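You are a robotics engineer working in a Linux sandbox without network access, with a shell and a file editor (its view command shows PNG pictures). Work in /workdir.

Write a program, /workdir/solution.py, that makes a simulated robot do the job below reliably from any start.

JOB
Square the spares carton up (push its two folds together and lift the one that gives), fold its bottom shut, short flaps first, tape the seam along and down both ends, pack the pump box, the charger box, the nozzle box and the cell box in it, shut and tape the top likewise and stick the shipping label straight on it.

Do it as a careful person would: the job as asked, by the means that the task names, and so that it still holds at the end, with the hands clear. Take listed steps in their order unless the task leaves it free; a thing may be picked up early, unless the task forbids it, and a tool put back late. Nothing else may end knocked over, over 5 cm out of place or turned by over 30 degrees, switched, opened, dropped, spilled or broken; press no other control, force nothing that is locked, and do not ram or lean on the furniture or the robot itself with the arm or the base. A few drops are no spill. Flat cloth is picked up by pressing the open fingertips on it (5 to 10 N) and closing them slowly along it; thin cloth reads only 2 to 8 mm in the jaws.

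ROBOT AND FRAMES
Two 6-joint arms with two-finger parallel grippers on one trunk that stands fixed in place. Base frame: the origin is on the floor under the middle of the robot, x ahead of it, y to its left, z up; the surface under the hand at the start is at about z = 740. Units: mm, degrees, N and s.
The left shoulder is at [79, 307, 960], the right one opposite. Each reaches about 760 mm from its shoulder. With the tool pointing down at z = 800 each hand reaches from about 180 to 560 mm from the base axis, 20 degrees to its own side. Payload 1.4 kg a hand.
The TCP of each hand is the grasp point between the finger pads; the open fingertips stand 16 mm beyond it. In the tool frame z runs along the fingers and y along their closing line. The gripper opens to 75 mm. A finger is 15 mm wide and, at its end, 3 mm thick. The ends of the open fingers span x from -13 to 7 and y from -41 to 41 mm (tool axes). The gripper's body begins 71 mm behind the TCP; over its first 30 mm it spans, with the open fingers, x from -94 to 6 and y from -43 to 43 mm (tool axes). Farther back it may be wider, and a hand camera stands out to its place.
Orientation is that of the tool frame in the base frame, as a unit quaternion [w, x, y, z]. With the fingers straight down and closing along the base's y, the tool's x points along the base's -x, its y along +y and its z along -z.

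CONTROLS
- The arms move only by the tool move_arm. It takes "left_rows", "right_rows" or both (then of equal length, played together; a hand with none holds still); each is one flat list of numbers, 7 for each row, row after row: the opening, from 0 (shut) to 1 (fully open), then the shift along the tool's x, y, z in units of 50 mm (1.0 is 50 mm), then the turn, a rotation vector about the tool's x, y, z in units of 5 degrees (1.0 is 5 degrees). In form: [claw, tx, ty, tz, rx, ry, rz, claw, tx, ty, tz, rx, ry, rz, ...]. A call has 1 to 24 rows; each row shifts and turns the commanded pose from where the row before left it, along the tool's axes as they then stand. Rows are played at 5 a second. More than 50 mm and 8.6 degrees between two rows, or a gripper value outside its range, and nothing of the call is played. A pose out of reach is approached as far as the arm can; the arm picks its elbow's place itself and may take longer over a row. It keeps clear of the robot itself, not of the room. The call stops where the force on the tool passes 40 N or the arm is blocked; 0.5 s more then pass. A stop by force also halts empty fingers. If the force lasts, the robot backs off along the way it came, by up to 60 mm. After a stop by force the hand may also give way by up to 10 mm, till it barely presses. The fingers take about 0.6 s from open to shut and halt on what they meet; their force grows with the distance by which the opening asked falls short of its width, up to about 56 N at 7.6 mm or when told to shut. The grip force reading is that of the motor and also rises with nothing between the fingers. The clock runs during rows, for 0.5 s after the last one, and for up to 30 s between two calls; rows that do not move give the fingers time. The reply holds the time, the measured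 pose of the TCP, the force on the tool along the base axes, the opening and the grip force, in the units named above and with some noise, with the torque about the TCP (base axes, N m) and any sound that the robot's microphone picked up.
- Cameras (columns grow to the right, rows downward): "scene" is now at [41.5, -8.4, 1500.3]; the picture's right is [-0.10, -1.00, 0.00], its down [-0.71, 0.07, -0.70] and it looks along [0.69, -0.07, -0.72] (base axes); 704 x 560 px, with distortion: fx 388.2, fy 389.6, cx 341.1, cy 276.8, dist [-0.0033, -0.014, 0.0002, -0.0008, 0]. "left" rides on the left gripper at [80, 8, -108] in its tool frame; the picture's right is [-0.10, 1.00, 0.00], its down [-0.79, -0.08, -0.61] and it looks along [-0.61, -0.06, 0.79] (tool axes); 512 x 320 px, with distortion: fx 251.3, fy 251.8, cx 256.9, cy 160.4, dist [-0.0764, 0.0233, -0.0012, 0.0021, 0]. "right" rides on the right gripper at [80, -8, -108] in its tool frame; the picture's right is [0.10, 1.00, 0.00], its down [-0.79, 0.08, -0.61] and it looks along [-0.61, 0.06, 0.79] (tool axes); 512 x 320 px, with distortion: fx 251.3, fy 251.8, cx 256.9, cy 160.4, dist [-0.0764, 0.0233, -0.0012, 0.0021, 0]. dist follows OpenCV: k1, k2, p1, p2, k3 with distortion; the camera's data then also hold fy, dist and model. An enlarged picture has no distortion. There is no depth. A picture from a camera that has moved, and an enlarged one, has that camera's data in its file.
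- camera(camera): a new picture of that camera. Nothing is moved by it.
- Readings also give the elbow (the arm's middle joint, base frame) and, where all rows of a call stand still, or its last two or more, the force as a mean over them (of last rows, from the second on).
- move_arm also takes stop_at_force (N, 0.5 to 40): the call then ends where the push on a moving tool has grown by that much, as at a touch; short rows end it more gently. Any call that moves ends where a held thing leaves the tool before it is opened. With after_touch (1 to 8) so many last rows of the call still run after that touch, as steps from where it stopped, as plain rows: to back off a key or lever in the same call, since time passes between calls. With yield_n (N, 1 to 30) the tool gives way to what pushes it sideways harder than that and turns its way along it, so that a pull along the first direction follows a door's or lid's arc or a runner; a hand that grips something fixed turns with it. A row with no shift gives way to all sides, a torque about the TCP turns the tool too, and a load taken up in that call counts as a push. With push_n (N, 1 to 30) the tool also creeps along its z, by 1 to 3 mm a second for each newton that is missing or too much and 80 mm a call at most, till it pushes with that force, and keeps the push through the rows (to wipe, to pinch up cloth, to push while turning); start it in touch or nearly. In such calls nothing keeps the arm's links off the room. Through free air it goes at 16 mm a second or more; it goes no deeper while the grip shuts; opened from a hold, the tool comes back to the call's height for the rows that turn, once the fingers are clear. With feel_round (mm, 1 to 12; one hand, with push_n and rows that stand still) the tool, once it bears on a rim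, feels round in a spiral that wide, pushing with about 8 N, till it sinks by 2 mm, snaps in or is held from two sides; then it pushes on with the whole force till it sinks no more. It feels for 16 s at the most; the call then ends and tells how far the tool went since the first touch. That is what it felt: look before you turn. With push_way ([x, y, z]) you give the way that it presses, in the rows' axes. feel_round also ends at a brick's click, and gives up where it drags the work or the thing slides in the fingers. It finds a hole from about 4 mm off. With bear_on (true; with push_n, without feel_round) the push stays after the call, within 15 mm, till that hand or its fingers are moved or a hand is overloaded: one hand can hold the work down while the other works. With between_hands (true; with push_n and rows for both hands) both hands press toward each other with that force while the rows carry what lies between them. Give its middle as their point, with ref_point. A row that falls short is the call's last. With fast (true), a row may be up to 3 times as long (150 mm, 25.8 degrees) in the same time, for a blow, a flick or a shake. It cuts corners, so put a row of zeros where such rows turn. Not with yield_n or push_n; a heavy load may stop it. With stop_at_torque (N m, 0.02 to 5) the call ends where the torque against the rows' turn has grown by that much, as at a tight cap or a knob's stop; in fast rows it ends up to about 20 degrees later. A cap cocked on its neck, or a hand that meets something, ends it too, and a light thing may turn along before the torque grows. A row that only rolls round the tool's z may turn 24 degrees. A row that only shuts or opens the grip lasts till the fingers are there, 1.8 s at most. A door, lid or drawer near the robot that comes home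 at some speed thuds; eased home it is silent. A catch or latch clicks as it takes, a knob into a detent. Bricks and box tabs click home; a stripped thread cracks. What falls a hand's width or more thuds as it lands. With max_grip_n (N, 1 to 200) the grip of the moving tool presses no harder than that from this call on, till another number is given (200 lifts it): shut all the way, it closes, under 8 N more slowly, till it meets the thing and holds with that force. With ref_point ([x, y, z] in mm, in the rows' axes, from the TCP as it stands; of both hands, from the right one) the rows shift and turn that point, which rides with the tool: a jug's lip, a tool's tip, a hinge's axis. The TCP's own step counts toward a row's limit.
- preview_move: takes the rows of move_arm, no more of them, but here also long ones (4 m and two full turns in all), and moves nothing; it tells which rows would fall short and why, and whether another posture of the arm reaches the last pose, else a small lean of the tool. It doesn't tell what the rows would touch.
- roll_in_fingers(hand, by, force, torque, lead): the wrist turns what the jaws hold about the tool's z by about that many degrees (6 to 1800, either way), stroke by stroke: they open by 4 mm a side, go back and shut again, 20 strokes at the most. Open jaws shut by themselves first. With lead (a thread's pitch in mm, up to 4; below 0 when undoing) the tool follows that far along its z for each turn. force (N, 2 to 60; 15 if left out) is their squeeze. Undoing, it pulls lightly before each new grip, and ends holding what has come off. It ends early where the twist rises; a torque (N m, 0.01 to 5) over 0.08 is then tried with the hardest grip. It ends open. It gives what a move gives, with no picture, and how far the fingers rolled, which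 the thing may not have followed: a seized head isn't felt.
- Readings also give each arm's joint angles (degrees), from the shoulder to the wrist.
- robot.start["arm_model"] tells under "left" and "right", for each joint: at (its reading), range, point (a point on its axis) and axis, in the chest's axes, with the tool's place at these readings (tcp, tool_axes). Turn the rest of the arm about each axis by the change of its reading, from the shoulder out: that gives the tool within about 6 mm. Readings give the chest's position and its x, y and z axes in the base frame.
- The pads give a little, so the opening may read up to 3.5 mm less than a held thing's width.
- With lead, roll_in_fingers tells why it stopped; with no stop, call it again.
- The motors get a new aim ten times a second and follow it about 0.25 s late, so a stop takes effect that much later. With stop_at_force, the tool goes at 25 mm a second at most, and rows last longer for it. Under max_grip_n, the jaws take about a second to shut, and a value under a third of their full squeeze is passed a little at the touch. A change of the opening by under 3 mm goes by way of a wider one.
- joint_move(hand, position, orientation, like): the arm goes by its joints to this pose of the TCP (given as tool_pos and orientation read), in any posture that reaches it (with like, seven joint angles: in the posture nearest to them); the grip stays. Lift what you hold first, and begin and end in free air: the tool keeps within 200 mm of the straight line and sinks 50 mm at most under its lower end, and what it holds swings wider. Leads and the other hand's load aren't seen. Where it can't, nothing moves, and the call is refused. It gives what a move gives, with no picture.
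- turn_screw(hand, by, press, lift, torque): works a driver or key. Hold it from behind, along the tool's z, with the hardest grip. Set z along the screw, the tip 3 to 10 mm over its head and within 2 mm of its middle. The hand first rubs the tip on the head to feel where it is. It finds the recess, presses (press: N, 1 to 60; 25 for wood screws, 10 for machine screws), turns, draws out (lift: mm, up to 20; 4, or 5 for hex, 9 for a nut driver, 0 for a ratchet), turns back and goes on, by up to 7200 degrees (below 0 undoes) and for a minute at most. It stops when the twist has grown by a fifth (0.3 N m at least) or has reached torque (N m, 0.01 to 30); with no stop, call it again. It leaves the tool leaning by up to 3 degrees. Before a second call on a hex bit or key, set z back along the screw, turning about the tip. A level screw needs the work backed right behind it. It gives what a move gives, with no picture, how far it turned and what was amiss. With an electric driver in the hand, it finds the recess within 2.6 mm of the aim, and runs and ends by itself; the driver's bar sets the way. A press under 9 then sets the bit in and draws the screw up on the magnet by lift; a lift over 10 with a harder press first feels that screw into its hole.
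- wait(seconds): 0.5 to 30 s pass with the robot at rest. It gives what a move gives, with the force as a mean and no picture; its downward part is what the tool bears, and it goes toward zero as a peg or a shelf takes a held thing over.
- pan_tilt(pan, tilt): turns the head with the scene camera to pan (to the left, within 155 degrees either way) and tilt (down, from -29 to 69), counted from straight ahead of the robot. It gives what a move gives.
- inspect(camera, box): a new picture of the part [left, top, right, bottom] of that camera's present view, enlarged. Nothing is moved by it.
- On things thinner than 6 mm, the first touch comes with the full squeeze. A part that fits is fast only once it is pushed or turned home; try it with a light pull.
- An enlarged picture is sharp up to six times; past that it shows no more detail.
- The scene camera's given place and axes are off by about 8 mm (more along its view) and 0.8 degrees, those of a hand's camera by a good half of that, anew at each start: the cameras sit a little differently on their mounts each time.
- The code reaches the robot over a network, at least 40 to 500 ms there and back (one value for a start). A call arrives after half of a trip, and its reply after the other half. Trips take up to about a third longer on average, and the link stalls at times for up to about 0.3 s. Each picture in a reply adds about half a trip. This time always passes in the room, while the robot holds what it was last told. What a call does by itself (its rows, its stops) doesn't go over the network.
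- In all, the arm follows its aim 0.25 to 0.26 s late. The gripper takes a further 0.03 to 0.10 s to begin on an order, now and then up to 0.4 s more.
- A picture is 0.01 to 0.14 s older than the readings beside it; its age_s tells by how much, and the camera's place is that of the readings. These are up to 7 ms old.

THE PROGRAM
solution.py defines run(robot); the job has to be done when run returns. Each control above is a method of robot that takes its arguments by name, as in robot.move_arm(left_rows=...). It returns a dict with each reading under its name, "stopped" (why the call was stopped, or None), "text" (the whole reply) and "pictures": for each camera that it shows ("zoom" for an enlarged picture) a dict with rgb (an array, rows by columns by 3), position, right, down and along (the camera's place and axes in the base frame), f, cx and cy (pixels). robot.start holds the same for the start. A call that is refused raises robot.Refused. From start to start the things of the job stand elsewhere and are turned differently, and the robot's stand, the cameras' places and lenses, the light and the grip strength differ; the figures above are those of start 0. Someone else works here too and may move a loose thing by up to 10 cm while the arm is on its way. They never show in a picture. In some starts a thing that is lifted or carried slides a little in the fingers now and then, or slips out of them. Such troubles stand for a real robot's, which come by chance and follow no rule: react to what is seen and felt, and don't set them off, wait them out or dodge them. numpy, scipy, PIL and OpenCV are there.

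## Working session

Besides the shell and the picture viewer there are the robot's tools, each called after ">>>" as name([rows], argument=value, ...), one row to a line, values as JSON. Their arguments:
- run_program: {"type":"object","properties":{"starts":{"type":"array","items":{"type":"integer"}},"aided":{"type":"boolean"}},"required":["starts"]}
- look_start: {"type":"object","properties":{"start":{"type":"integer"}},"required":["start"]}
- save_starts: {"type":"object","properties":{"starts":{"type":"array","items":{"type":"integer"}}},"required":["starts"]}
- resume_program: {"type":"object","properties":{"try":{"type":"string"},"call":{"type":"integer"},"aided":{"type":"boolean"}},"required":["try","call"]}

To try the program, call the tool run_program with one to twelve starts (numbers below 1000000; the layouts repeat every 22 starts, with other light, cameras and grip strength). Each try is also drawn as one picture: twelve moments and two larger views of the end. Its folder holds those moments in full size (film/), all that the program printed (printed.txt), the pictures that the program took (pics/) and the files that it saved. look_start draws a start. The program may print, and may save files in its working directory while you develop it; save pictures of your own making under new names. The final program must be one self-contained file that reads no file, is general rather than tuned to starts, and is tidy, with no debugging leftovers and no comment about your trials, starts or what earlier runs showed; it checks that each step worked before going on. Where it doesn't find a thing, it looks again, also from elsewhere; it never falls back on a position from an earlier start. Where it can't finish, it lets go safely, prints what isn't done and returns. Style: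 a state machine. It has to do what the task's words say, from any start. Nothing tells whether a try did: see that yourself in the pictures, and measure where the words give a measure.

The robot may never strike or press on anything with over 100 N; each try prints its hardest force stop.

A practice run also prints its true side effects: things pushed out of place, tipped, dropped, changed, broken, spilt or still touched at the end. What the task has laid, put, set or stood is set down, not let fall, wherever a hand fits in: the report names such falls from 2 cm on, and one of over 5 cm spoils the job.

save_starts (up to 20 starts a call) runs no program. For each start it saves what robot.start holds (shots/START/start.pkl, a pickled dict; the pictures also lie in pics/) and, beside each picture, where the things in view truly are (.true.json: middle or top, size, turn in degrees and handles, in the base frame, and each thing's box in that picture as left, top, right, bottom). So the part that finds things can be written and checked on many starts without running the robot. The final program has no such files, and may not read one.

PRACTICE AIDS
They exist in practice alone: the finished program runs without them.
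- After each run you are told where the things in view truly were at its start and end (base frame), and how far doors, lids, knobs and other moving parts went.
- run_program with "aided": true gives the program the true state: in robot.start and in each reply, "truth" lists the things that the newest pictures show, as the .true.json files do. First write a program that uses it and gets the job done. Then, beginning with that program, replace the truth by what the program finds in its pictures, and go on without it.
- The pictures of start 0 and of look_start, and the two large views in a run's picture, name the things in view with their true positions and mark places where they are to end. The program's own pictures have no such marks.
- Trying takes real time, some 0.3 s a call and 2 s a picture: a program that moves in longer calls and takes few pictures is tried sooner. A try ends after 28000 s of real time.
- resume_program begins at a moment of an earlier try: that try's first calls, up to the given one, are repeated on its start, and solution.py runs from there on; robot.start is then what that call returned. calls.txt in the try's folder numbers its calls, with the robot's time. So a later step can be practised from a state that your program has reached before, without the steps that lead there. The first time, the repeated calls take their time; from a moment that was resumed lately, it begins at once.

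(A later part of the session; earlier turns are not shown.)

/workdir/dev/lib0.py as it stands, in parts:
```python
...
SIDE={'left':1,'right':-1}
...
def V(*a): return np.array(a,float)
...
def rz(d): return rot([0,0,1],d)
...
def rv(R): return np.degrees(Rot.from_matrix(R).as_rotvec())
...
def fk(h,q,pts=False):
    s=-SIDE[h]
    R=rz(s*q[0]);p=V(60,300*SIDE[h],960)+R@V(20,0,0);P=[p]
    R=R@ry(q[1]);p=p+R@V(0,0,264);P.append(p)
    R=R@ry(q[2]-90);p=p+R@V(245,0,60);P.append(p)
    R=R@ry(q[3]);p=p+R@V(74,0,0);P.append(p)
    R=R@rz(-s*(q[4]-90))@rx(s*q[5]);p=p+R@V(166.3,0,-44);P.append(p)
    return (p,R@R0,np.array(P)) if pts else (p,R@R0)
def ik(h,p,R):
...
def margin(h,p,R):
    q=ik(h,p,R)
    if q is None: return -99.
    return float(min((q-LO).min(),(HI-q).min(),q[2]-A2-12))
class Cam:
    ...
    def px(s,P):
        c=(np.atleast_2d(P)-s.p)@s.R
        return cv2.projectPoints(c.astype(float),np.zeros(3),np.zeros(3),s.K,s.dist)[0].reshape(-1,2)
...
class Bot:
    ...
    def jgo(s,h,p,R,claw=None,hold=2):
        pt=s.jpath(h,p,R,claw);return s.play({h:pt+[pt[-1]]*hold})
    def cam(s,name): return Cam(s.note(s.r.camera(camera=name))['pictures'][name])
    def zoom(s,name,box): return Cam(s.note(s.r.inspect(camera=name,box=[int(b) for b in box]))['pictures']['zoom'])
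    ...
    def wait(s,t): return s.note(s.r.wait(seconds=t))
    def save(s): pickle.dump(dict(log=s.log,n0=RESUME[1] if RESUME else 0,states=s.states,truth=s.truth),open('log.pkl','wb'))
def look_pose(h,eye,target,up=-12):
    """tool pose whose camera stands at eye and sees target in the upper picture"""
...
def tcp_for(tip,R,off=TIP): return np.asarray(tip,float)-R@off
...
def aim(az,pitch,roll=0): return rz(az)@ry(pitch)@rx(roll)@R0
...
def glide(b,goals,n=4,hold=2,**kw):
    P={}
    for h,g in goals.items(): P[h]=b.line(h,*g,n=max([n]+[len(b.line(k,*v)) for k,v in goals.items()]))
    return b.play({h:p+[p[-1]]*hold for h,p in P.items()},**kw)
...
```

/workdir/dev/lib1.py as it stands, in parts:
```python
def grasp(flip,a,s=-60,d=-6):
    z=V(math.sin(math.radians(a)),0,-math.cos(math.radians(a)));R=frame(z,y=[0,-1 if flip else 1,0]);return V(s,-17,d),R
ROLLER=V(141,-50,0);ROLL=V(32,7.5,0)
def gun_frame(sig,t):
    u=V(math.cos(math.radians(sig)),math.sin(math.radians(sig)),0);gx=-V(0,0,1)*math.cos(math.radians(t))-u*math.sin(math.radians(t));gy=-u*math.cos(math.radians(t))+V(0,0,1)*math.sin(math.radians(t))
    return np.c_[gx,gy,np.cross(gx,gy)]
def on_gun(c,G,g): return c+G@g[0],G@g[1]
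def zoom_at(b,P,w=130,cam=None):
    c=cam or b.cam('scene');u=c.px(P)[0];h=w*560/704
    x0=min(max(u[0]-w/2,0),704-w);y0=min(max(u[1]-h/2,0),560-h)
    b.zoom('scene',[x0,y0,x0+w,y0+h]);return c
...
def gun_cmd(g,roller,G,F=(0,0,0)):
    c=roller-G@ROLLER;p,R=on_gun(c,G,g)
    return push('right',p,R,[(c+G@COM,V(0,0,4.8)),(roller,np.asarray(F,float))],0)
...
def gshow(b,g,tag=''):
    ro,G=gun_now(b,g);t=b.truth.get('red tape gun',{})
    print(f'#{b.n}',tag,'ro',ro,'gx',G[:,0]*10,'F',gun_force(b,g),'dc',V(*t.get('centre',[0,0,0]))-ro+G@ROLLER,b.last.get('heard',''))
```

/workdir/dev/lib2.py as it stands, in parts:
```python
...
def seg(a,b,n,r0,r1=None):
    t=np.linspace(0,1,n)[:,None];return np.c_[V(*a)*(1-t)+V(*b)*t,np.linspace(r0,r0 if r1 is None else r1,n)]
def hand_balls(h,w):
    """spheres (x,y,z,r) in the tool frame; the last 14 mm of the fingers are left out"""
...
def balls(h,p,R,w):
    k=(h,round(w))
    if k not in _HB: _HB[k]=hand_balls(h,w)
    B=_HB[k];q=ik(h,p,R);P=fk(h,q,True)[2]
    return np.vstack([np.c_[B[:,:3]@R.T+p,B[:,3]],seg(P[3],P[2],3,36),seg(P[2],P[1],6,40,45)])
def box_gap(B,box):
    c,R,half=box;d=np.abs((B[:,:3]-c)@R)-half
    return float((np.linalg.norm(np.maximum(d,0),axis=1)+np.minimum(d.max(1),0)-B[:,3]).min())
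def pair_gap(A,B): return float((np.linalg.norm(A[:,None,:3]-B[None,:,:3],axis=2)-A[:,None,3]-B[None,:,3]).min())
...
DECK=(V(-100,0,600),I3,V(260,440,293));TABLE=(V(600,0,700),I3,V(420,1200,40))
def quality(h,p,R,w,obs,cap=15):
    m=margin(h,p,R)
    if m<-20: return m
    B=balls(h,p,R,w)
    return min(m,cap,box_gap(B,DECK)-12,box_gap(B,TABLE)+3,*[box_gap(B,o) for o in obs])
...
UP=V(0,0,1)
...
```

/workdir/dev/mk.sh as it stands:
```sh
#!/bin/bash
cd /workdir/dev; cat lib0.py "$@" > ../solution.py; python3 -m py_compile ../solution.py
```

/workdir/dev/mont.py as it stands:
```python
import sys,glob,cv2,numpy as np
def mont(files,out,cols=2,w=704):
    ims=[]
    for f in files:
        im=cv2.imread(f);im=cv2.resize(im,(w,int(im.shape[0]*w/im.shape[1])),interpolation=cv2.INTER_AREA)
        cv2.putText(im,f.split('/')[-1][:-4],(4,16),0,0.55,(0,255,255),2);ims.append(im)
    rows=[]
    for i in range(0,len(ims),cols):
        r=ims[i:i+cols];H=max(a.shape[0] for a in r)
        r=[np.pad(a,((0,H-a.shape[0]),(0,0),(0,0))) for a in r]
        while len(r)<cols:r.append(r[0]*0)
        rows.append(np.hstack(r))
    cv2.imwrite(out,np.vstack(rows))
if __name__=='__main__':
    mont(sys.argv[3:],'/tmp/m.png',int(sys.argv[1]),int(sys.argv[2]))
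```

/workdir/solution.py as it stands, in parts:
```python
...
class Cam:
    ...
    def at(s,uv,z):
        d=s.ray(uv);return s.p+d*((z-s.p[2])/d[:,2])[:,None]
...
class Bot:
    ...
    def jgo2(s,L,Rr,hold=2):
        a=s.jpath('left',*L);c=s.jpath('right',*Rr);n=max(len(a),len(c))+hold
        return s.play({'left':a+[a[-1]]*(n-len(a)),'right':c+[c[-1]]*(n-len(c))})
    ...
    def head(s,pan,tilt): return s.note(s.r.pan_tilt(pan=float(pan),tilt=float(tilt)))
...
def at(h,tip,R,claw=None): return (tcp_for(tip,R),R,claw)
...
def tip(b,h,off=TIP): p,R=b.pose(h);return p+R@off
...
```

View /tmp/m.png

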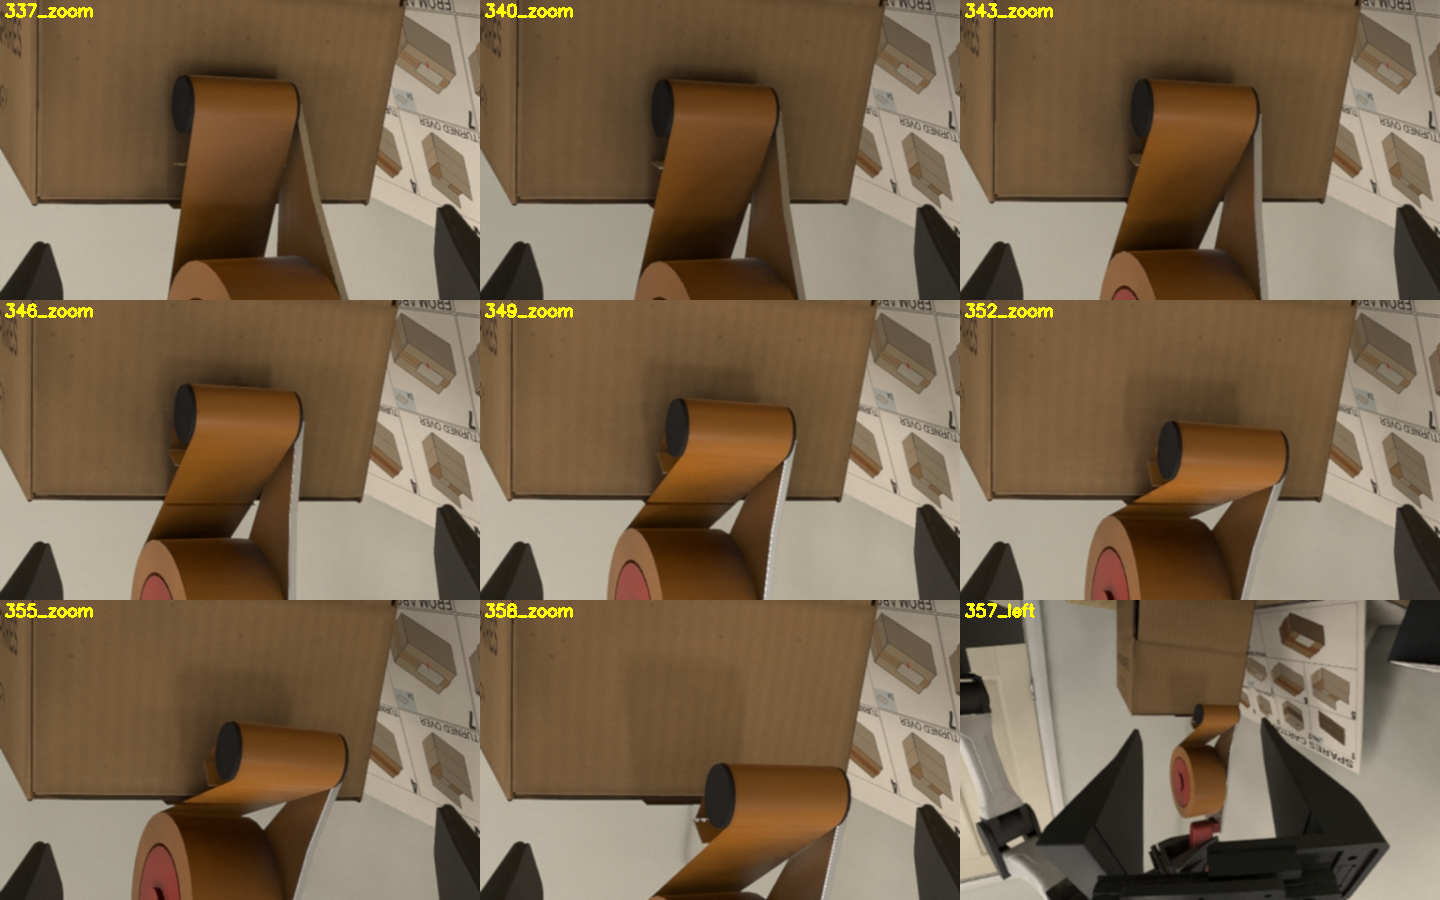

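```bash
cd /workdir/dev
cat > e17.py <<'E'
RESUME=('035_start18',294)
def run(robot):
    b=Bot(robot);g=grasp(1,15,-55)
    C=V(443,-164,927);psi=1.5;Y=rz(psi);ex,ey=Y[:,0],Y[:,1];sig=90+psi
    def to(y,z,t,F=V(0,0,0),n=4):
        glide(b,{'right':gun_cmd(g,C-ex*1+ey*y+UP*z,gun_frame(sig,t),F)},n=n,hold=2);gshow(b,g,str(V(*b.truth['spares carton left wall']['centre'])))
    def see():
        c=b.cam("left");u=c.px(V(445,-30,900))[0];x0=min(max(u[0]-60,0),392);y0=min(max(u[1]-38,0),245);b.zoom("left",[x0,y0,x0+120,y0+75])
    to(200,60,0);to(-200,60,-20);see();c=b.cam('scene');zoom_at(b,C,200,c);zoom_at(b,C+ey*120,100,c)
    b.wait(5);see()
    m,p,R=look_pose('left',V(260,30,900),V(445,-30,910));print(m,p);b.jgo('left',p,R,1);see()
    b.save()
E
./mk.sh lib1.py lib2.py e17.py
```

```text
(no output)
```

>>> resume_program(try="035_start18", call=294, aided=true)

```text
start 18: the program ran to its end; ended at 671 s after 13 calls; force stops 0; side effects: sp gun is still touched; picture: runs/036_start18/film.png
truly, at the start (base frame, mm): spares carton middle [425.0, -50.0, 742.0], turned -90.0 degrees; pump box middle [311.0, 191.0, 757.0], turned 59.0 degrees; spares carton inside top [380.0, -50.0, 828.0], turned -90.0 degrees; charger box middle [534.0, 256.0, 757.0], turned 55.0 degrees; nozzle box middle [419.0, 256.0, 754.0], turned 120.0 degrees; cell box middle [472.0, 149.0, 751.0], turned -112.0 degrees; shipping label middle [665.0, 160.0, 815.0], turned -90.0 degrees; spares carton front bottom flap middle [331.0, -50.0, 742.0], turned to 0.0 degrees (shut 90.0, open 0.0); spares carton left bottom flap middle [335.0, -15.0, 749.0], turned to 0.0 degrees (shut 90.0, open 0.0); spares carton back bottom flap middle [331.0, -220.0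, 752.0], turned to 0.0 degrees (shut 90.0, open 0.0); spares carton left wall middle [425.0, -15.0, 749.0], turned to 2.0 degrees (shut 90.0, open 0.0); spares carton back wall middle [425.0, -220.0, 752.0], turned to 178.0 degrees (shut 90.0, open 0.0); spares carton front top flap middle [519.0, -50.0, 742.0], turned to 0.0 degrees (shut 90.0, open 0.0); spares carton left top flap middle [515.0, -15.0, 749.0], turned to 0.0 degrees (shut 90.0, open 0.0); spares carton back top flap middle [519.0, -220.0, 752.0], turned to 0.0 degrees (shut 90.0, open 0.0); folded teal t-shirt middle [307.0, 496.0, 769.0], turned -89.0 degrees
truly, at the end (base frame, mm): spares carton middle [357.0, -167.0, 876.0], turned -88.0 degrees; pump box middle [311.0, 191.0, 757.0], turned 59.0 degrees; spares carton inside top [443.0, -164.0, 921.0], turned -88.0 degrees; charger box middle [534.0, 256.0, 757.0], turned 55.0 degrees; shipping label middle [665.0, 160.0, 815.0], turned -90.0 degrees; red tape gun middle [449.0, -460.0, 1099.0], turned 95.0 degrees; spares carton left wall middle [440.0, -43.0, 876.0], turned to 89.5 degrees (shut 90.0, open 0.0); spares carton left bottom flap middle [441.0, -86.0, 922.0], turned to 91.5 degrees (shut 90.0, open 0.0); spares carton left top flap middle [440.0, -43.0, 787.0], turned to 0.6 degrees (shut 90.0, open 0.0); spares carton front bottom flap middle [400.0, -165.0, 927.0], turned to 90.4 degrees (shut 90.0, open 0.0); spares carton back bottom flap middle [487.0, -164.0, 927.0], turned to 90.3 degrees (shut 90.0, open 0.0); spares carton front top flap middle [356.0, -167.0, 783.0], turned to -0.2 degrees (shut 90.0, open 0.0); spares carton back wall middle [530.0, -163.0, 876.0], turned to 90.5 degrees (shut 90.0, open 0.0);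 spares carton right bottom flap middle [446.0, -245.0, 913.0], turned to 103.5 degrees (shut 90.0, open 0.0); carton leaflet middle [690.0, -134.0, 873.0], turned -90.0 degrees; label feeder middle [691.0, 160.0, 777.0], turned -90.0 degrees
truly, parts that move: spares carton front bottom flap turns from 90 (shut) to 0 (open) degrees: 0 at the start, 0 to 90.4 on the way, 90.4 at the end; spares carton left bottom flap turns from 90 (shut) to 0 (open) degrees: 0 at the start, 0 to 92.5 on the way, 91.5 at the end; spares carton back bottom flap turns from 90 (shut) to 0 (open) degrees: 0 at the start, 0 to 90.4 on the way, 90.3 at the end; spares carton left wall turns from 90 (shut) to 0 (open) degrees: 2 at the start, 2 to 89.5 on the way, 89.5 at the end; spares carton back wall turns from 90 (shut) to 0 (open) degrees: 178 at the start, 90.5 to 178 on the way, 90.5 at the end; spares carton front top flap turns from 90 (shut) to 0 (open) degrees: 0 at the start, -0.3 to 0 on the way, -0.2 at the end; spares carton left top flap turns from 90 (shut) to 0 (open) degrees: 0 at the start, 0 to 0.6 on the way, 0.6 at the end; spares carton back top flap turns from 90 (shut) to 0 (open) degrees: 0 at the start, 0 to 1.4 on the way, 1.3 at the end
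#295 [440. -43. 876.] ro [441.3  40.1 991.3] gx [  0.2   0.2 -10. ] F [-0.9 -0.2 -0.3] dc [-2.  -2.9 -3.4] 
#296 [440. -43. 876.] ro [ 446.9 -365.   989.7] gx [-0.   3.4 -9.4] F [ 1.2  0.7 -1. ] dc [-0.9 -0.7 -6.8] 
30.0 [388.7   2.5 928.3]
```

```bash
cd /workdir; python3 dev/mont.py 3 480 $(ls runs/036_start18/pics/*zoom.png | tail -5)
```

```text
(no output)
```

View /tmp/m.png

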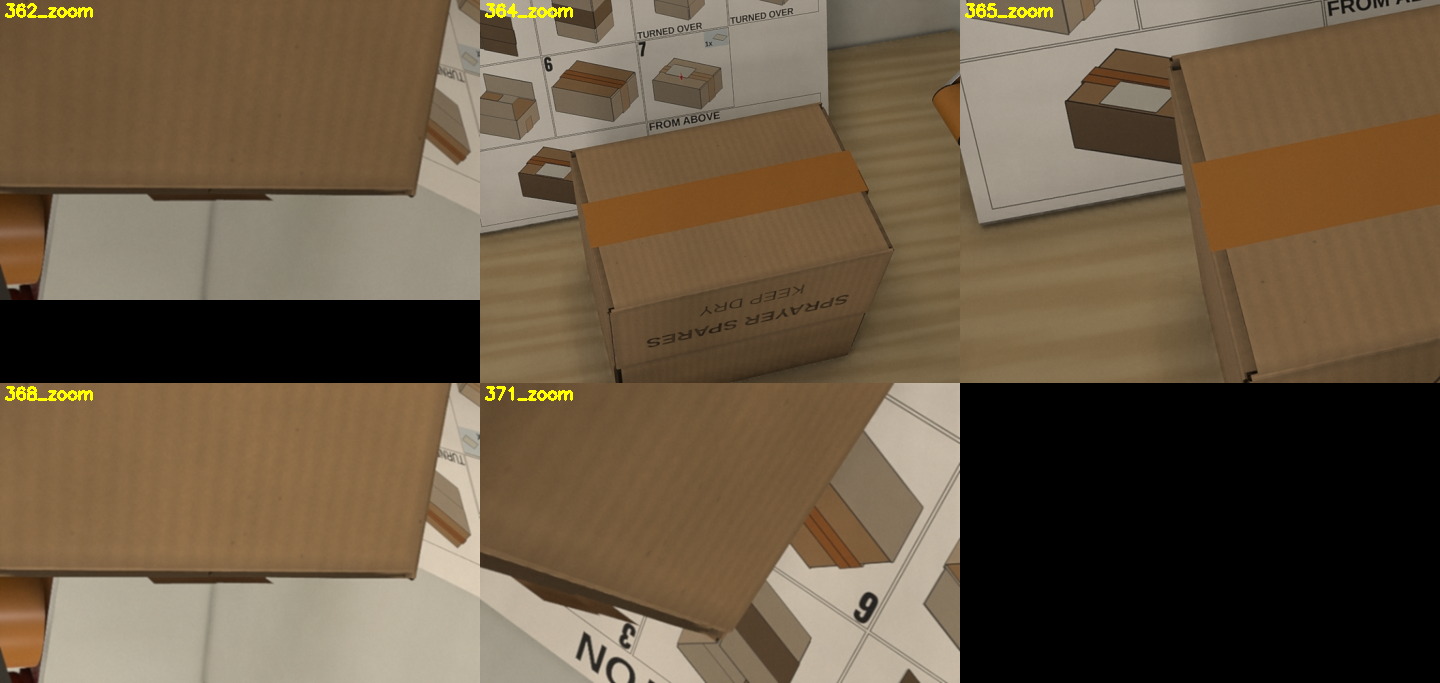

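```bash
cd /workdir/dev
cat > e18.py <<'E'
RESUME=('034_start18',268)
def run(robot):
    b=Bot(robot);g=grasp(1,15,-55)
    C=V(444.5,-154,927);psi=1;Y=rz(psi);ex,ey=Y[:,0],Y[:,1];sig=90+psi
    def to(y,z,t,F=V(0,0,0),n=4):
        glide(b,{'right':gun_cmd(g,C-ex*1+ey*y+UP*z,gun_frame(sig,t),F)},n=n,hold=1);gshow(b,g,str(V(*b.truth['spares carton left wall']['centre'])))
    def see():
        c=b.cam("left");u=c.px(V(445,-50,890))[0];x0=min(max(u[0]-80,0),352);y0=min(max(u[1]-50,0),220);b.zoom("left",[x0,y0,x0+160,y0+100])
    to(129,6,50,-1*UP);to(122,-8,60,-1*UP);to(112,-20,65,-1*UP);to(100,-35,65,-1*UP);to(88,-50,65,-1*UP);see()
    to(130,-60,65,-1*UP);see()
    b.save()
E
./mk.sh lib1.py lib2.py e18.py
```

```text
(no output)
```

>>> resume_program(try="034_start18", call=268, aided=true)

```text
start 18: the program ran to its end; ended at 644 s after 10 calls; force stops 0; side effects: sp gun is still touched; picture: runs/037_start18/film.png
truly, at the start (base frame, mm): spares carton middle [425.0, -50.0, 742.0], turned -90.0 degrees; pump box middle [311.0, 191.0, 757.0], turned 59.0 degrees; spares carton inside top [380.0, -50.0, 828.0], turned -90.0 degrees; charger box middle [534.0, 256.0, 757.0], turned 55.0 degrees; nozzle box middle [419.0, 256.0, 754.0], turned 120.0 degrees; cell box middle [472.0, 149.0, 751.0], turned -112.0 degrees; shipping label middle [665.0, 160.0, 815.0], turned -90.0 degrees; spares carton front bottom flap middle [331.0, -50.0, 742.0], turned to 0.0 degrees (shut 90.0, open 0.0); spares carton left bottom flap middle [335.0, -15.0, 749.0], turned to 0.0 degrees (shut 90.0, open 0.0); spares carton back bottom flap middle [331.0, -220.0, 752.0], turned to 0.0 degrees (shut 90.0, open 0.0); spares carton left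 wall middle [425.0, -15.0, 749.0], turned to 2.0 degrees (shut 90.0, open 0.0); spares carton back wall middle [425.0, -220.0, 752.0], turned to 178.0 degrees (shut 90.0, open 0.0); spares carton front top flap middle [519.0, -50.0, 742.0], turned to 0.0 degrees (shut 90.0, open 0.0); spares carton left top flap middle [515.0, -15.0, 749.0], turned to 0.0 degrees (shut 90.0, open 0.0); spares carton back top flap middle [519.0, -220.0, 752.0], turned to 0.0 degrees (shut 90.0, open 0.0); folded teal t-shirt middle [307.0, 496.0, 769.0], turned -89.0 degrees
truly, at the end (base frame, mm): spares carton middle [355.0, -194.0, 876.0], turned -89.0 degrees; pump box middle [311.0, 191.0, 757.0], turned 59.0 degrees; spares carton inside top [442.0, -192.0, 921.0], turned -89.0 degrees; charger box middle [534.0, 256.0, 757.0], turned 55.0 degrees; cell box middle [472.0, 149.0, 751.0], turned -112.0 degrees; shipping label middle [665.0, 160.0, 815.0], turned -90.0 degrees; red tape gun middle [444.0, 81.0, 986.0], turned -90.0 degrees; spares carton left wall middle [439.0, -71.0, 876.0], turned to 89.5 degrees (shut 90.0, open 0.0); spares carton left bottom flap middle [440.0, -114.0, 922.0], turned to 92.0 degrees (shut 90.0, open 0.0); spares carton left top flap middle [439.0, -72.0, 787.0], turned to 0.6 degrees (shut 90.0, open 0.0); label feeder middle [691.0, 160.0, 777.0], turned -90.0 degrees; spares carton back bottom flap middle [486.0, -193.0, 927.0], turned to 90.4 degrees (shut 90.0, open 0.0); spares carton front bottom flap middle [398.0, -193.0, 927.0], turned to 90.4 degrees (shut 90.0, open 0.0); folded teal t-shirt middle [307.0, 496.0, 769.0], turned -89.0 degrees; folded teal t-shirt middle [315.0, 487.0, 749.0], turned -91.0 degrees; spares carton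 back wall middle [529.0, -192.0, 876.0], turned to 90.5 degrees (shut 90.0, open 0.0)
truly, parts that move: spares carton front bottom flap turns from 90 (shut) to 0 (open) degrees: 0 at the start, 0 to 90.4 on the way, 90.4 at the end; spares carton left bottom flap turns from 90 (shut) to 0 (open) degrees: 0 at the start, 0 to 93.2 on the way, 92 at the end; spares carton back bottom flap turns from 90 (shut) to 0 (open) degrees: 0 at the start, 0 to 90.5 on the way, 90.4 at the end; spares carton left wall turns from 90 (shut) to 0 (open) degrees: 2 at the start, 2 to 89.5 on the way, 89.5 at the end; spares carton back wall turns from 90 (shut) to 0 (open) degrees: 178 at the start, 90.5 to 178 on the way, 90.5 at the end; spares carton front top flap turns from 90 (shut) to 0 (open) degrees: 0 at the start, -0.3 to 0 on the way, -0.2 at the end; spares carton left top flap turns from 90 (shut) to 0 (open) degrees: 0 at the start, 0 to 0.6 on the way, 0.6 at the end; spares carton back top flap turns from 90 (shut) to 0 (open) degrees: 0 at the start, 0 to 2.2 on the way, 2.2 at the end
#269 [442. -32. 876.] ro [441.5 -20.9 930.8] gx [ 0.2 -7.5 -6.6] F [ 0.6 -0.5 -0.7] dc [-0.6  0.9  1.7] 
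#270 [441. -38. 876.] ro [443.2 -28.4 927.7] gx [ 0.3 -8.5 -5.2] F [-0.4 -1.4 -2.9] dc [-1.5  3.2  2.1] rip
#271 [439. -50. 876.] ro [441.5 -40.1 926.1] gx [ 0.3 -9.1 -4.2] F [-0.1 -2.3 -4.7] dc [-2.5  3.5  2. ] 
#272 [440. -64. 876.] ro [442.2 -48.1 887.6] gx [ 0.2 -9.  -4.4] F [ 0.6 -0.7 -1. ] dc [-2.3  3.   1. ] 
#273 [439. -71. 876.] ro [445.  -53.5 874.2] gx [ 0.3 -8.8 -4.7] F [ 1.  -2.3 -1.8] dc [-1.8  2.2  0.9] 
#276 [439. -71. 876.] ro [448.1 -19.1 873.1] gx [ 0.2 -8.8 -4.8] F [-0.5 -1.9 -2.5] dc [-0.2  0.1  1.8]
```

```bash
cd /workdir; python3 dev/mont.py 2 480 $(ls runs/037_start18/pics/*zoom.png | tail -2)
```

```text
(no output)
```

View /tmp/m.png

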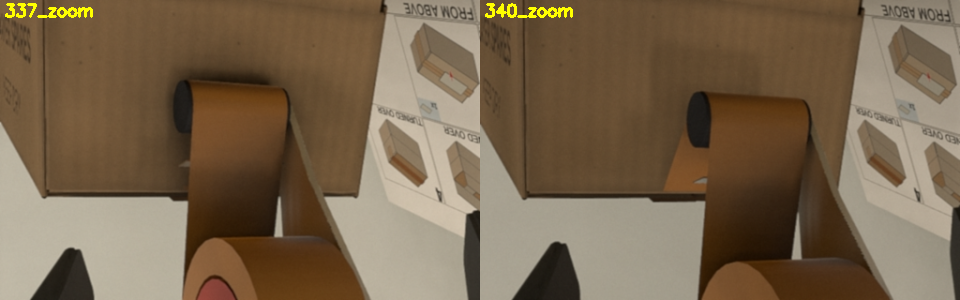

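```bash
cd /workdir/dev
cat > e19.py <<'E'
import re
def run(robot):
    b=Bot(robot);rng=np.random.default_rng(1);out=[]
    def rows(h,qs):
        p,R=b.cmd[h];o=[]
        for q in qs:
            P,Q=fk(h,q);o+=[1.0,*map(float,R.T@(P-p)/50),*map(float,rv(R.T@Q)/5)];p,R=P,Q
        return o
    def rnd(h,lo,hi):
        while True:
            P=rng.uniform(lo,hi);R=aim(rng.uniform(-100,30) if h=='left' else rng.uniform(-30,100),rng.uniform(0,80),rng.uniform(-100,100))
            if margin(h,P,R)>8: return ik(h,P,R)
    q0={h:b.q(h) for h in SIDE}
    for i in range(260):
        body=i>=170;a,c=('left','right') if i%2 else ('right','left')
        if body: qa=q0[a];qc=rnd(c,[100,-250,800],[330,250,1200])
        else:
            qa=rnd(a,[300,-150,900],[520,150,1150]);P=fk(a,qa)[0];qc=rnd(c,P-V(200,60,80),P+V(30,60,120))
        A=[q0[a]+(qa-q0[a])*k/6 for k in range(1,7)]+[qa]*18;Cq=[q0[c]]*6+[q0[c]+(qc-q0[c])*k/18 for k in range(1,19)]
        try: r=robot.preview_move(**{a+'_rows':rows(a,A),c+'_rows':rows(c,Cq)})
        except robot.Refused as e: print(e);continue
        out.append(dict(a=a,c=c,A=A,C=Cq,text=r['text'],keys={k:v for k,v in r.items() if k not in('text','pictures')}))
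        if i in(0,1,2,171): print(r['text'][:500])
    pickle.dump(out,open('prev.pkl','wb'))
E
./mk.sh lib1.py lib2.py e19.py
```

```text
(no output)
```

>>> run_program(starts=[18], aided=true)

```text
start 18: the program ran to its end; ended at 21 s after 260 calls; force stops 0; side effects: none; picture: runs/038_start18/film.png
truly, at the start (base frame, mm): spares carton middle [425.0, -50.0, 742.0], turned -90.0 degrees; pump box middle [311.0, 191.0, 757.0], turned 59.0 degrees; spares carton inside top [380.0, -50.0, 828.0], turned -90.0 degrees; charger box middle [534.0, 256.0, 757.0], turned 55.0 degrees; nozzle box middle [419.0, 256.0, 754.0], turned 120.0 degrees; cell box middle [472.0, 149.0, 751.0], turned -112.0 degrees; shipping label middle [665.0, 160.0, 815.0], turned -90.0 degrees; spares carton front bottom flap middle [331.0, -50.0, 742.0], turned to 0.0 degrees (shut 90.0, open 0.0); spares carton left bottom flap middle [335.0, -15.0, 749.0], turned to 0.0 degrees (shut 90.0, open 0.0); spares carton back bottom flap middle [331.0, -220.0, 752.0], turned to 0.0 degrees (shut 90.0, open 0.0); spares carton left wall middle [425.0, -15.0, 749.0], turned to 2.0 degrees (shut 90.0, open 0.0); spares carton back wall middle [425.0, -220.0, 752.0], turned to 178.0 degrees (shut 90.0, open 0.0); spares carton front top flap middle [519.0, -50.0, 742.0], turned to 0.0 degrees (shut 90.0, open 0.0); spares carton left top flap middle [515.0, -15.0, 749.0], turned to 0.0 degrees (shut 90.0, open 0.0); spares carton back top flap middle [519.0, -220.0, 752.0], turned to 0.0 degrees (shut 90.0, open 0.0); folded teal t-shirt middle [307.0, 496.0, 769.0], turned -89.0 degrees
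truly, at the end (base frame, mm): spares carton middle [425.0, -50.0, 742.0], turned -90.0 degrees; pump box middle [311.0, 191.0, 757.0], turned 59.0 degrees; spares carton inside top [380.0, -50.0, 828.0], turned -90.0 degrees; charger box middle [534.0, 256.0, 757.0], turned 55.0 degrees; nozzle box middle [419.0, 256.0, 754.0], turned 120.0 degrees; cell box middle [472.0, 149.0, 751.0], turned -112.0 degrees; shipping label middle [665.0, 160.0, 815.0], turned -90.0 degrees; spares carton front bottom flap middle [331.0, -50.0, 742.0], turned to 0.0 degrees (shut 90.0, open 0.0); spares carton left bottom flap middle [335.0, -15.0, 749.0], turned to 0.0 degrees (shut 90.0, open 0.0); spares carton back bottom flap middle [331.0, -220.0, 752.0], turned to 0.0 degrees (shut 90.0, open 0.0); spares carton left wall middle [425.0, -15.0, 749.0], turned to 2.0 degrees (shut 90.0, open 0.0); spares carton back wall middle [425.0, -220.0, 752.0], turned to 178.0 degrees (shut 90.0, open 0.0); spares carton front top flap middle [519.0, -50.0, 742.0], turned to 0.0 degrees (shut 90.0, open 0.0); spares carton left top flap middle [515.0, -15.0, 749.0], turned to 0.0 degrees (shut 90.0, open 0.0); spares carton back top flap middle [519.0, -220.0, 752.0], turned to 0.0 degrees (shut 90.0, open 0.0); folded teal t-shirt middle [307.0, 496.0, 769.0], turned -89.0 degrees
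truly, parts that move: spares carton front bottom flap turns from 90 (shut) to 0 (open) degrees: 0 at the start, 0 to 0 on the way, 0 at the end; spares carton left bottom flap turns from 90 (shut) to 0 (open) degrees: 0 at the start, 0 to 0 on the way, 0 at the end; spares carton back bottom flap turns from 90 (shut) to 0 (open) degrees: 0 at the start, 0 to 0 on the way, 0 at the end; spares carton left wall turns from 90 (shut) to 0 (open) degrees: 2 at the start, 2 to 2 on the way, 2 at the end; spares carton back wall turns from 90 (shut) to 0 (open) degrees: 178 at the start, 178 to 178 on the way, 178 at the end; spares carton front top flap turns from 90 (shut) to 0 (open) degrees: 0 at the start, 0 to 0 on the way, 0 at the end; spares carton left top flap turns from 90 (shut) to 0 (open) degrees: 0 at the start, 0 to 0 on the way, 0 at the end; spares carton back top flap turns from 90 (shut) to 0 (open) degrees: 0 at the start, 0 to 0 on the way, 0 at the end
every row is in reach
every row is in reach
every row is in reach
every row is in reach
```

```bash
cd /workdir/dev; python3 - <<'E'
import pickle,collections,re
D=pickle.load(open('../runs/038_start18/prev.pkl','rb'))
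print(len(D),collections.Counter(re.sub(r'[\d.]+','N',d['text'])[:110] for d in D).most_common(8))
for d in [d for d in D if 'meet' in d['text']][:3]: print(d['text'][:900],'\n',d['keys'].keys())
E
```

```text
260 [('every row is in reach', 136), ('left hand would fall short: row N, N, N, N (row N: the arm would meet the other arm; short by N mm and N degre', 11), ('left hand would fall short: row N, N, N, N, N, N (row N: the arm would meet the other arm; short by N mm and N', 8), ('left hand would fall short: row N, N, N, N, N, N, N (row N: the arm would meet the other arm; short by N mm an', 8), ('left hand would fall short: row N, N, N, N, N, N, N, N, N, N (row N: the arm would meet the other arm; short b', 7), ('left hand would fall short: row N, N, N, N, N, N, N, N (row N: the arm would meet the other arm; short by N mm', 6), ('left hand would fall short: row N (row N: the arm would meet the other arm; short by N mm and N degrees; anoth', 5), ('left hand would fall short: row N, N, N (row N: the arm would meet the other arm; short by N mm and N degrees;', 5)]
right hand would fall short: row 11, 12, 13, 14, 15, 16, 17, 18, 19, 20, 21, 22, 23, 24 (row 11: the arm would meet the other arm; short by 6.0 mm and 3.0 degrees; another posture of the arm reaches the last pose) 
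 dict_keys(['stopped', 'right hand would fall short', 'truth'])
left hand would fall short: row 21, 22, 23, 24 (row 21: the arm would meet the other arm; short by 17.0 mm and 4.0 degrees; no clear posture reaches the last pose from here; it does with the tool turned by [-20.0, 4.0, -22.0] degrees about the base axes) 
 dict_keys(['stopped', 'left hand would fall short', 'truth'])
left hand would fall short: row 23 (row 23: the arm would meet the other arm; short by 4.0 mm and 3.0 degrees; another posture of the arm reaches the last pose) 
 dict_keys(['stopped', 'left hand would fall short', 'truth'])
```

```bash
cd /workdir/dev; cat > t10.py <<'E'
exec(open('lib0.py').read());exec(open('lib1.py').read());exec(open('lib2.py').read())
import re
D=pickle.load(open('../runs/038_start18/prev.pkl','rb'))
def parts(h,q):
    p,R,P=fk(h,q,True);B=hand_balls(h,75);B=np.c_[B[:,:3]@R.T+p,B[:,3]]
    tips=np.c_[np.array([[0,s*39,14] for s in(-1,1)])@R.T+p,[3,3]]
    return {'fing':np.vstack([tips,B[B[:,3]==0]]),'body':B[B[:,3]==10],'motor':B[B[:,3]==34],'cam':B[(B[:,3]==7)|(B[:,3]==18)],'wrist':seg(P[3],P[2],4,36),'fore':seg(P[2],P[1],10,40,45),'upper':seg(P[1],P[0],10,45)}
res=[]
for d in D:
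    m=re.search(r'(\w+) hand would fall short.*?\(row (\d+): ([^;]*);',d['text'])
    if not m: continue
    k=int(m[2])-1
    if k<7: continue
    g=[]
    for kk in (k-1,k):
        A=parts(d['a'],d['A'][kk]);C=parts(d['c'],d['C'][kk])
        if 'other' in m[3]: g.append(min((round(pair_gap(A[i],C[j])),i,j) for i in A for j in C))
        else:
            pole=seg((0,0,893),(0,0,1450),40,0)
            g.append((min((round(box_gap(C[j],DECK)),j) for j in C),min((round(pair_gap(C[j],pole)),j) for j in C)))
    res.append((m[3][:30],g))
for r in sorted(res,key=lambda r:(r[0],r[1][1]))[::-1]:
    if 'other' in r[0] and r[1][1][0]<25: continue
    print(r)
o=[r[1] for r in res if 'other' in r[0]];print(np.percentile([x[1][0] for x in o],[0,10,50,90,100]),np.percentile([x[0][0] for x in o],[0,10,50,90,100]))
E
python3 t10.py
```

```text
("the arm would meet the robot's", [((22, 'upper'), (123, 'fore')), ((22, 'upper'), (124, 'fore'))])
("the arm would meet the robot's", [((22, 'upper'), (-3, 'wrist')), ((22, 'upper'), (-15, 'wrist'))])
("the arm would meet the robot's", [((13, 'cam'), (151, 'fore')), ((1, 'cam'), (137, 'fore'))])
("the arm would meet the robot's", [((9, 'cam'), (213, 'cam')), ((-1, 'cam'), (207, 'cam'))])
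("the arm would meet the robot's", [((9, 'fing'), (158, 'cam')), ((-5, 'fing'), (153, 'cam'))])
("the arm would meet the robot's", [((1, 'body'), (59, 'cam')), ((-13, 'body'), (44, 'cam'))])
("the arm would meet the robot's", [((-3, 'fing'), (253, 'fore')), ((-14, 'fing'), (251, 'fore'))])
("the arm would meet the robot's", [((-9, 'fing'), (130, 'fore')), ((-18, 'fing'), (120, 'fore'))])
("the arm would meet the robot's", [((-18, 'cam'), (93, 'cam')), ((-29, 'cam'), (88, 'cam'))])
("the arm would meet the robot's", [((-31, 'fing'), (84, 'fing')), ((-36, 'fing'), (72, 'fing'))])
("the arm would meet the robot's", [((-37, 'cam'), (112, 'cam')), ((-42, 'cam'), (106, 'cam'))])
('the arm would meet the other a', [(56, 'fing', 'wrist'), (48, 'fing', 'wrist')])
('the arm would meet the other a', [(53, 'fing', 'fore'), (46, 'fing', 'fore')])
('the arm would meet the other a', [(34, 'fing', 'body'), (25, 'fing', 'body')])
[-41.  -16.5  -4.   14.   48. ] [-38.  -12.    1.   25.5  56. ]
```

```bash
cd /workdir/dev; cat >> lib2.py <<'E'
def gun_balls(roller,G):
    B=[[141,-50,z,15] for z in(-15,0,15)]+[[50+27*math.cos(a),8+27*math.sin(a),0,29] for a in np.arange(8)*math.pi/4]+[[110,-35,0,28]]
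    B=np.vstack([B,seg((-15,-17,0),(-140,-17,0),6,16)]);return np.c_[(B[:,:3]-ROLLER)@G.T+roller,B[:,3]]
POLE=seg((0,0,893),(0,0,1450),12,45)
E
cat > t11.py <<'E'
exec(open('lib0.py').read());exec(open('lib1.py').read());exec(open('lib2.py').read())
from scipy.spatial.distance import cdist
import sys
def pg(A,B): return float((cdist(A[:,:3],B[:,:3])-A[:,3,None]-B[None,:,3]).min())
g=grasp(1,15,-55)
ORI=[(az,p,r,aim(az,p,r)) for az in range(-120,31,15) for p in (15,30,45,60) for r in range(-120,121,40)]
def right_set(C,psi,phases):
    Y=rz(psi);u=Y[:,1];S=[];m=99
    for y,z,t in phases:
        ro=C+u*y+UP*z;G=gun_frame(90+psi,t);p,R=on_gun(ro-G@ROLLER,G,g);mm=margin('right',p,R);m=min(m,mm)
        if mm<-20: return None,mm
        B=np.vstack([balls('right',p,R,22),gun_balls(ro,G)]);m=min(m,box_gap(B[:-30],DECK),pg(B,POLE));S.append(B)
    return np.vstack(S),m
for H in (927,841):
  for C in ((420,-60),(420,-150),(420,-240),(480,-150)):
    for psi in (-15,0,30,45,60,75,90):
        C3=V(*C,H);Y=rz(psi);ex,u=Y[:,0],Y[:,1]
        S,m=right_set(C3,psi,((115,14,20),(135,0,45),(135,-50,55),(137,-45,20)))
        _,m0=right_set(C3,psi,((-135,-50,-25),(-135,10,-15)))
        if S is None or m<0: continue
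        best=(-99,)
        for a,bb in ((90,-55),(90,55),(20,-50),(20,50),(20,0),(-50,0)):
            for az,pp,r,R in ORI:
                p=tcp_for(C3+u*a+ex*bb+UP*2,R)
                if margin('left',p,R)<8: continue
                B=balls('left',p,R,0)
                if box_gap(B,(C3-UP*95,Y,V(87,122,96)))<2 or box_gap(B,DECK)<10: continue
                d=pg(B,S)
                if d>best[0]: best=(round(d),a,bb,az,pp,r)
        print(H,C,psi,'end',round(m),'start',round(m0),best)
E
time python3 t11.py
```

```text
927 (420, -60) 30 end 15 start 42 (-18, 90, 55, -75, 60, -40)
927 (420, -60) 90 end 7 start -99 (72, -50, 0, -90, 45, -80)
927 (420, -150) 0 end 12 start 37 (-41, 20, -50, -45, 45, -80)
927 (420, -150) 30 end 25 start 30 (7, 90, 55, -105, 45, -80)
927 (420, -150) 60 end 5 start -99 (47, 20, 50, -90, 45, -80)
927 (420, -150) 75 end 8 start -99 (59, 20, 50, -105, 45, -80)
927 (420, -240) -15 end 10 start 34 (-45, 90, -55, -30, 45, 0)
927 (420, -240) 0 end 16 start 38 (-42, 90, 55, -75, 45, -80)
927 (420, -240) 30 end 29 start 21 (16, 90, 55, -90, 45, -40)
927 (420, -240) 45 end 19 start 14 (29, 90, 55, -105, 45, -80)
927 (420, -240) 60 end 9 start -99 (31, 90, 55, -105, 45, -80)
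927 (480, -150) 0 end 12 start 47 (-39, 90, -55, -45, 45, -80)
927 (480, -150) 30 end 34 start 33 (1, 90, 55, -90, 45, -80)
927 (480, -150) 45 end 37 start 15 (27, 90, 55, -90, 45, -40)
927 (480, -150) 60 end 18 start -99 (31, 90, 55, -105, 45, -80)
927 (480, -150) 75 end 8 start -99 (53, 20, 50, -90, 45, -80)
927 (480, -150) 90 end 12 start -99 (59, 20, 50, -90, 45, -80)
841 (420, -60) 30 end 12 start 42 (18, 90, 55, -105, 45, -40)
841 (420, -150) 0 end 12 start 24 (-30, 90, 55, -90, 45, 0)
841 (420, -150) 30 end 22 start 30 (16, 90, 55, -90, 45, -40)
841 (420, -150) 60 end 6 start 16 (53, 20, 50, -105, 45, -80)
841 (420, -240) -15 end 10 start 20 (-32, 20, -50, -15, 45, 80)
841 (420, -240) 0 end 16 start 38 (-35, 90, -55, -105, 45, 0)
841 (420, -240) 30 end 22 start 21 (26, 90, 55, -105, 45, -80)
841 (420, -240) 45 end 8 start 15 (29, 90, 55, -105, 45, -80)
841 (480, -150) 0 end 17 start 35 (-43, 90, -55, -45, 45, -80)
841 (480, -150) 30 end 34 start 33 (-2, 90, 55, -90, 45, -80)
841 (480, -150) 45 end 27 start 24 (29, 90, 55, -105, 45, -80)
841 (480, -150) 60 end 7 start -99 (47, 20, 50, -90, 45, -80)
real	0m16.405s
user	0m13.796s
sys	0m2.342s
```

```bash
cd /workdir/dev
cat > e20.py <<'E'
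PARK=V(-75,-25,140,0,90,0)
def park(h): q=PARK.copy();return fk(h,q)
CAL=[((430,-330,890),(430,60,890)),((330,-200,1040),(500,150,950)),((470,-190,890),(330,40,1040)),((520,-420,950),(420,-130,890))]
def run(robot):
    b=Bot(robot);b.head(-12,50);P={}
    for R_,L_ in CAL:
        b.jgo2(at('left',L_,aim(-75,25,0),0),at('right',R_,aim(55,25,0),0),hold=4)
        c=b.cam('scene') if not P else c
        P[b.n]=1
        for h in SIDE: zoom_at(b,tip(b,h),117,c)
    b.jgo2(at('left',(400,200,1000),aim(-40,45,0),0),at('right',(400,-380,1000),aim(20,45,0),0))
    b.jgo2((*park('left'),0),(*park('right'),0));c=b.cam('scene')
    t=b.truth;f=V(*t['spares carton']['centre'])
    zoom_at(b,f+V(0,-85,0),280,c);zoom_at(b,f+V(30,260,0),240,c);zoom_at(b,f+V(50,-400,0),240,c)
    print({k:(v['centre'],v['size'],v['yaw']) for k,v in t.items() if 'centre' in v and 'spares' not in k and 'box' not in k and 'shirt' not in k})
    b.save()
E
./mk.sh lib1.py lib2.py e20.py; python3 - <<'E'
exec(open('../solution.py').read())
for h in SIDE: print(park(h)[0],quality(h,*park(h),0,[]))
for R_,L_ in CAL:
    a=at('left',L_,aim(-75,25,0));c=at('right',R_,aim(55,25,0));print(quality('left',*a[:2],0,[]),quality('right',*c[:2],0,[]),pair_gap(balls('left',*a[:2],0),balls('right',*c[:2],0)),min((balls('left',*a[:2],0)@V(0,0,1,-1))))
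E
```

```text
[ 151.9  642.9 1008.7] 15
[ 151.9 -642.9 1008.7] 15
15 15 392.96086642122947 852.5620642257304
15 15 393.6176813271662 912.5620642257304
15 15 260.5346066132098 1002.5620642257303
15 15 314.55090014359706 852.5620642257304
```

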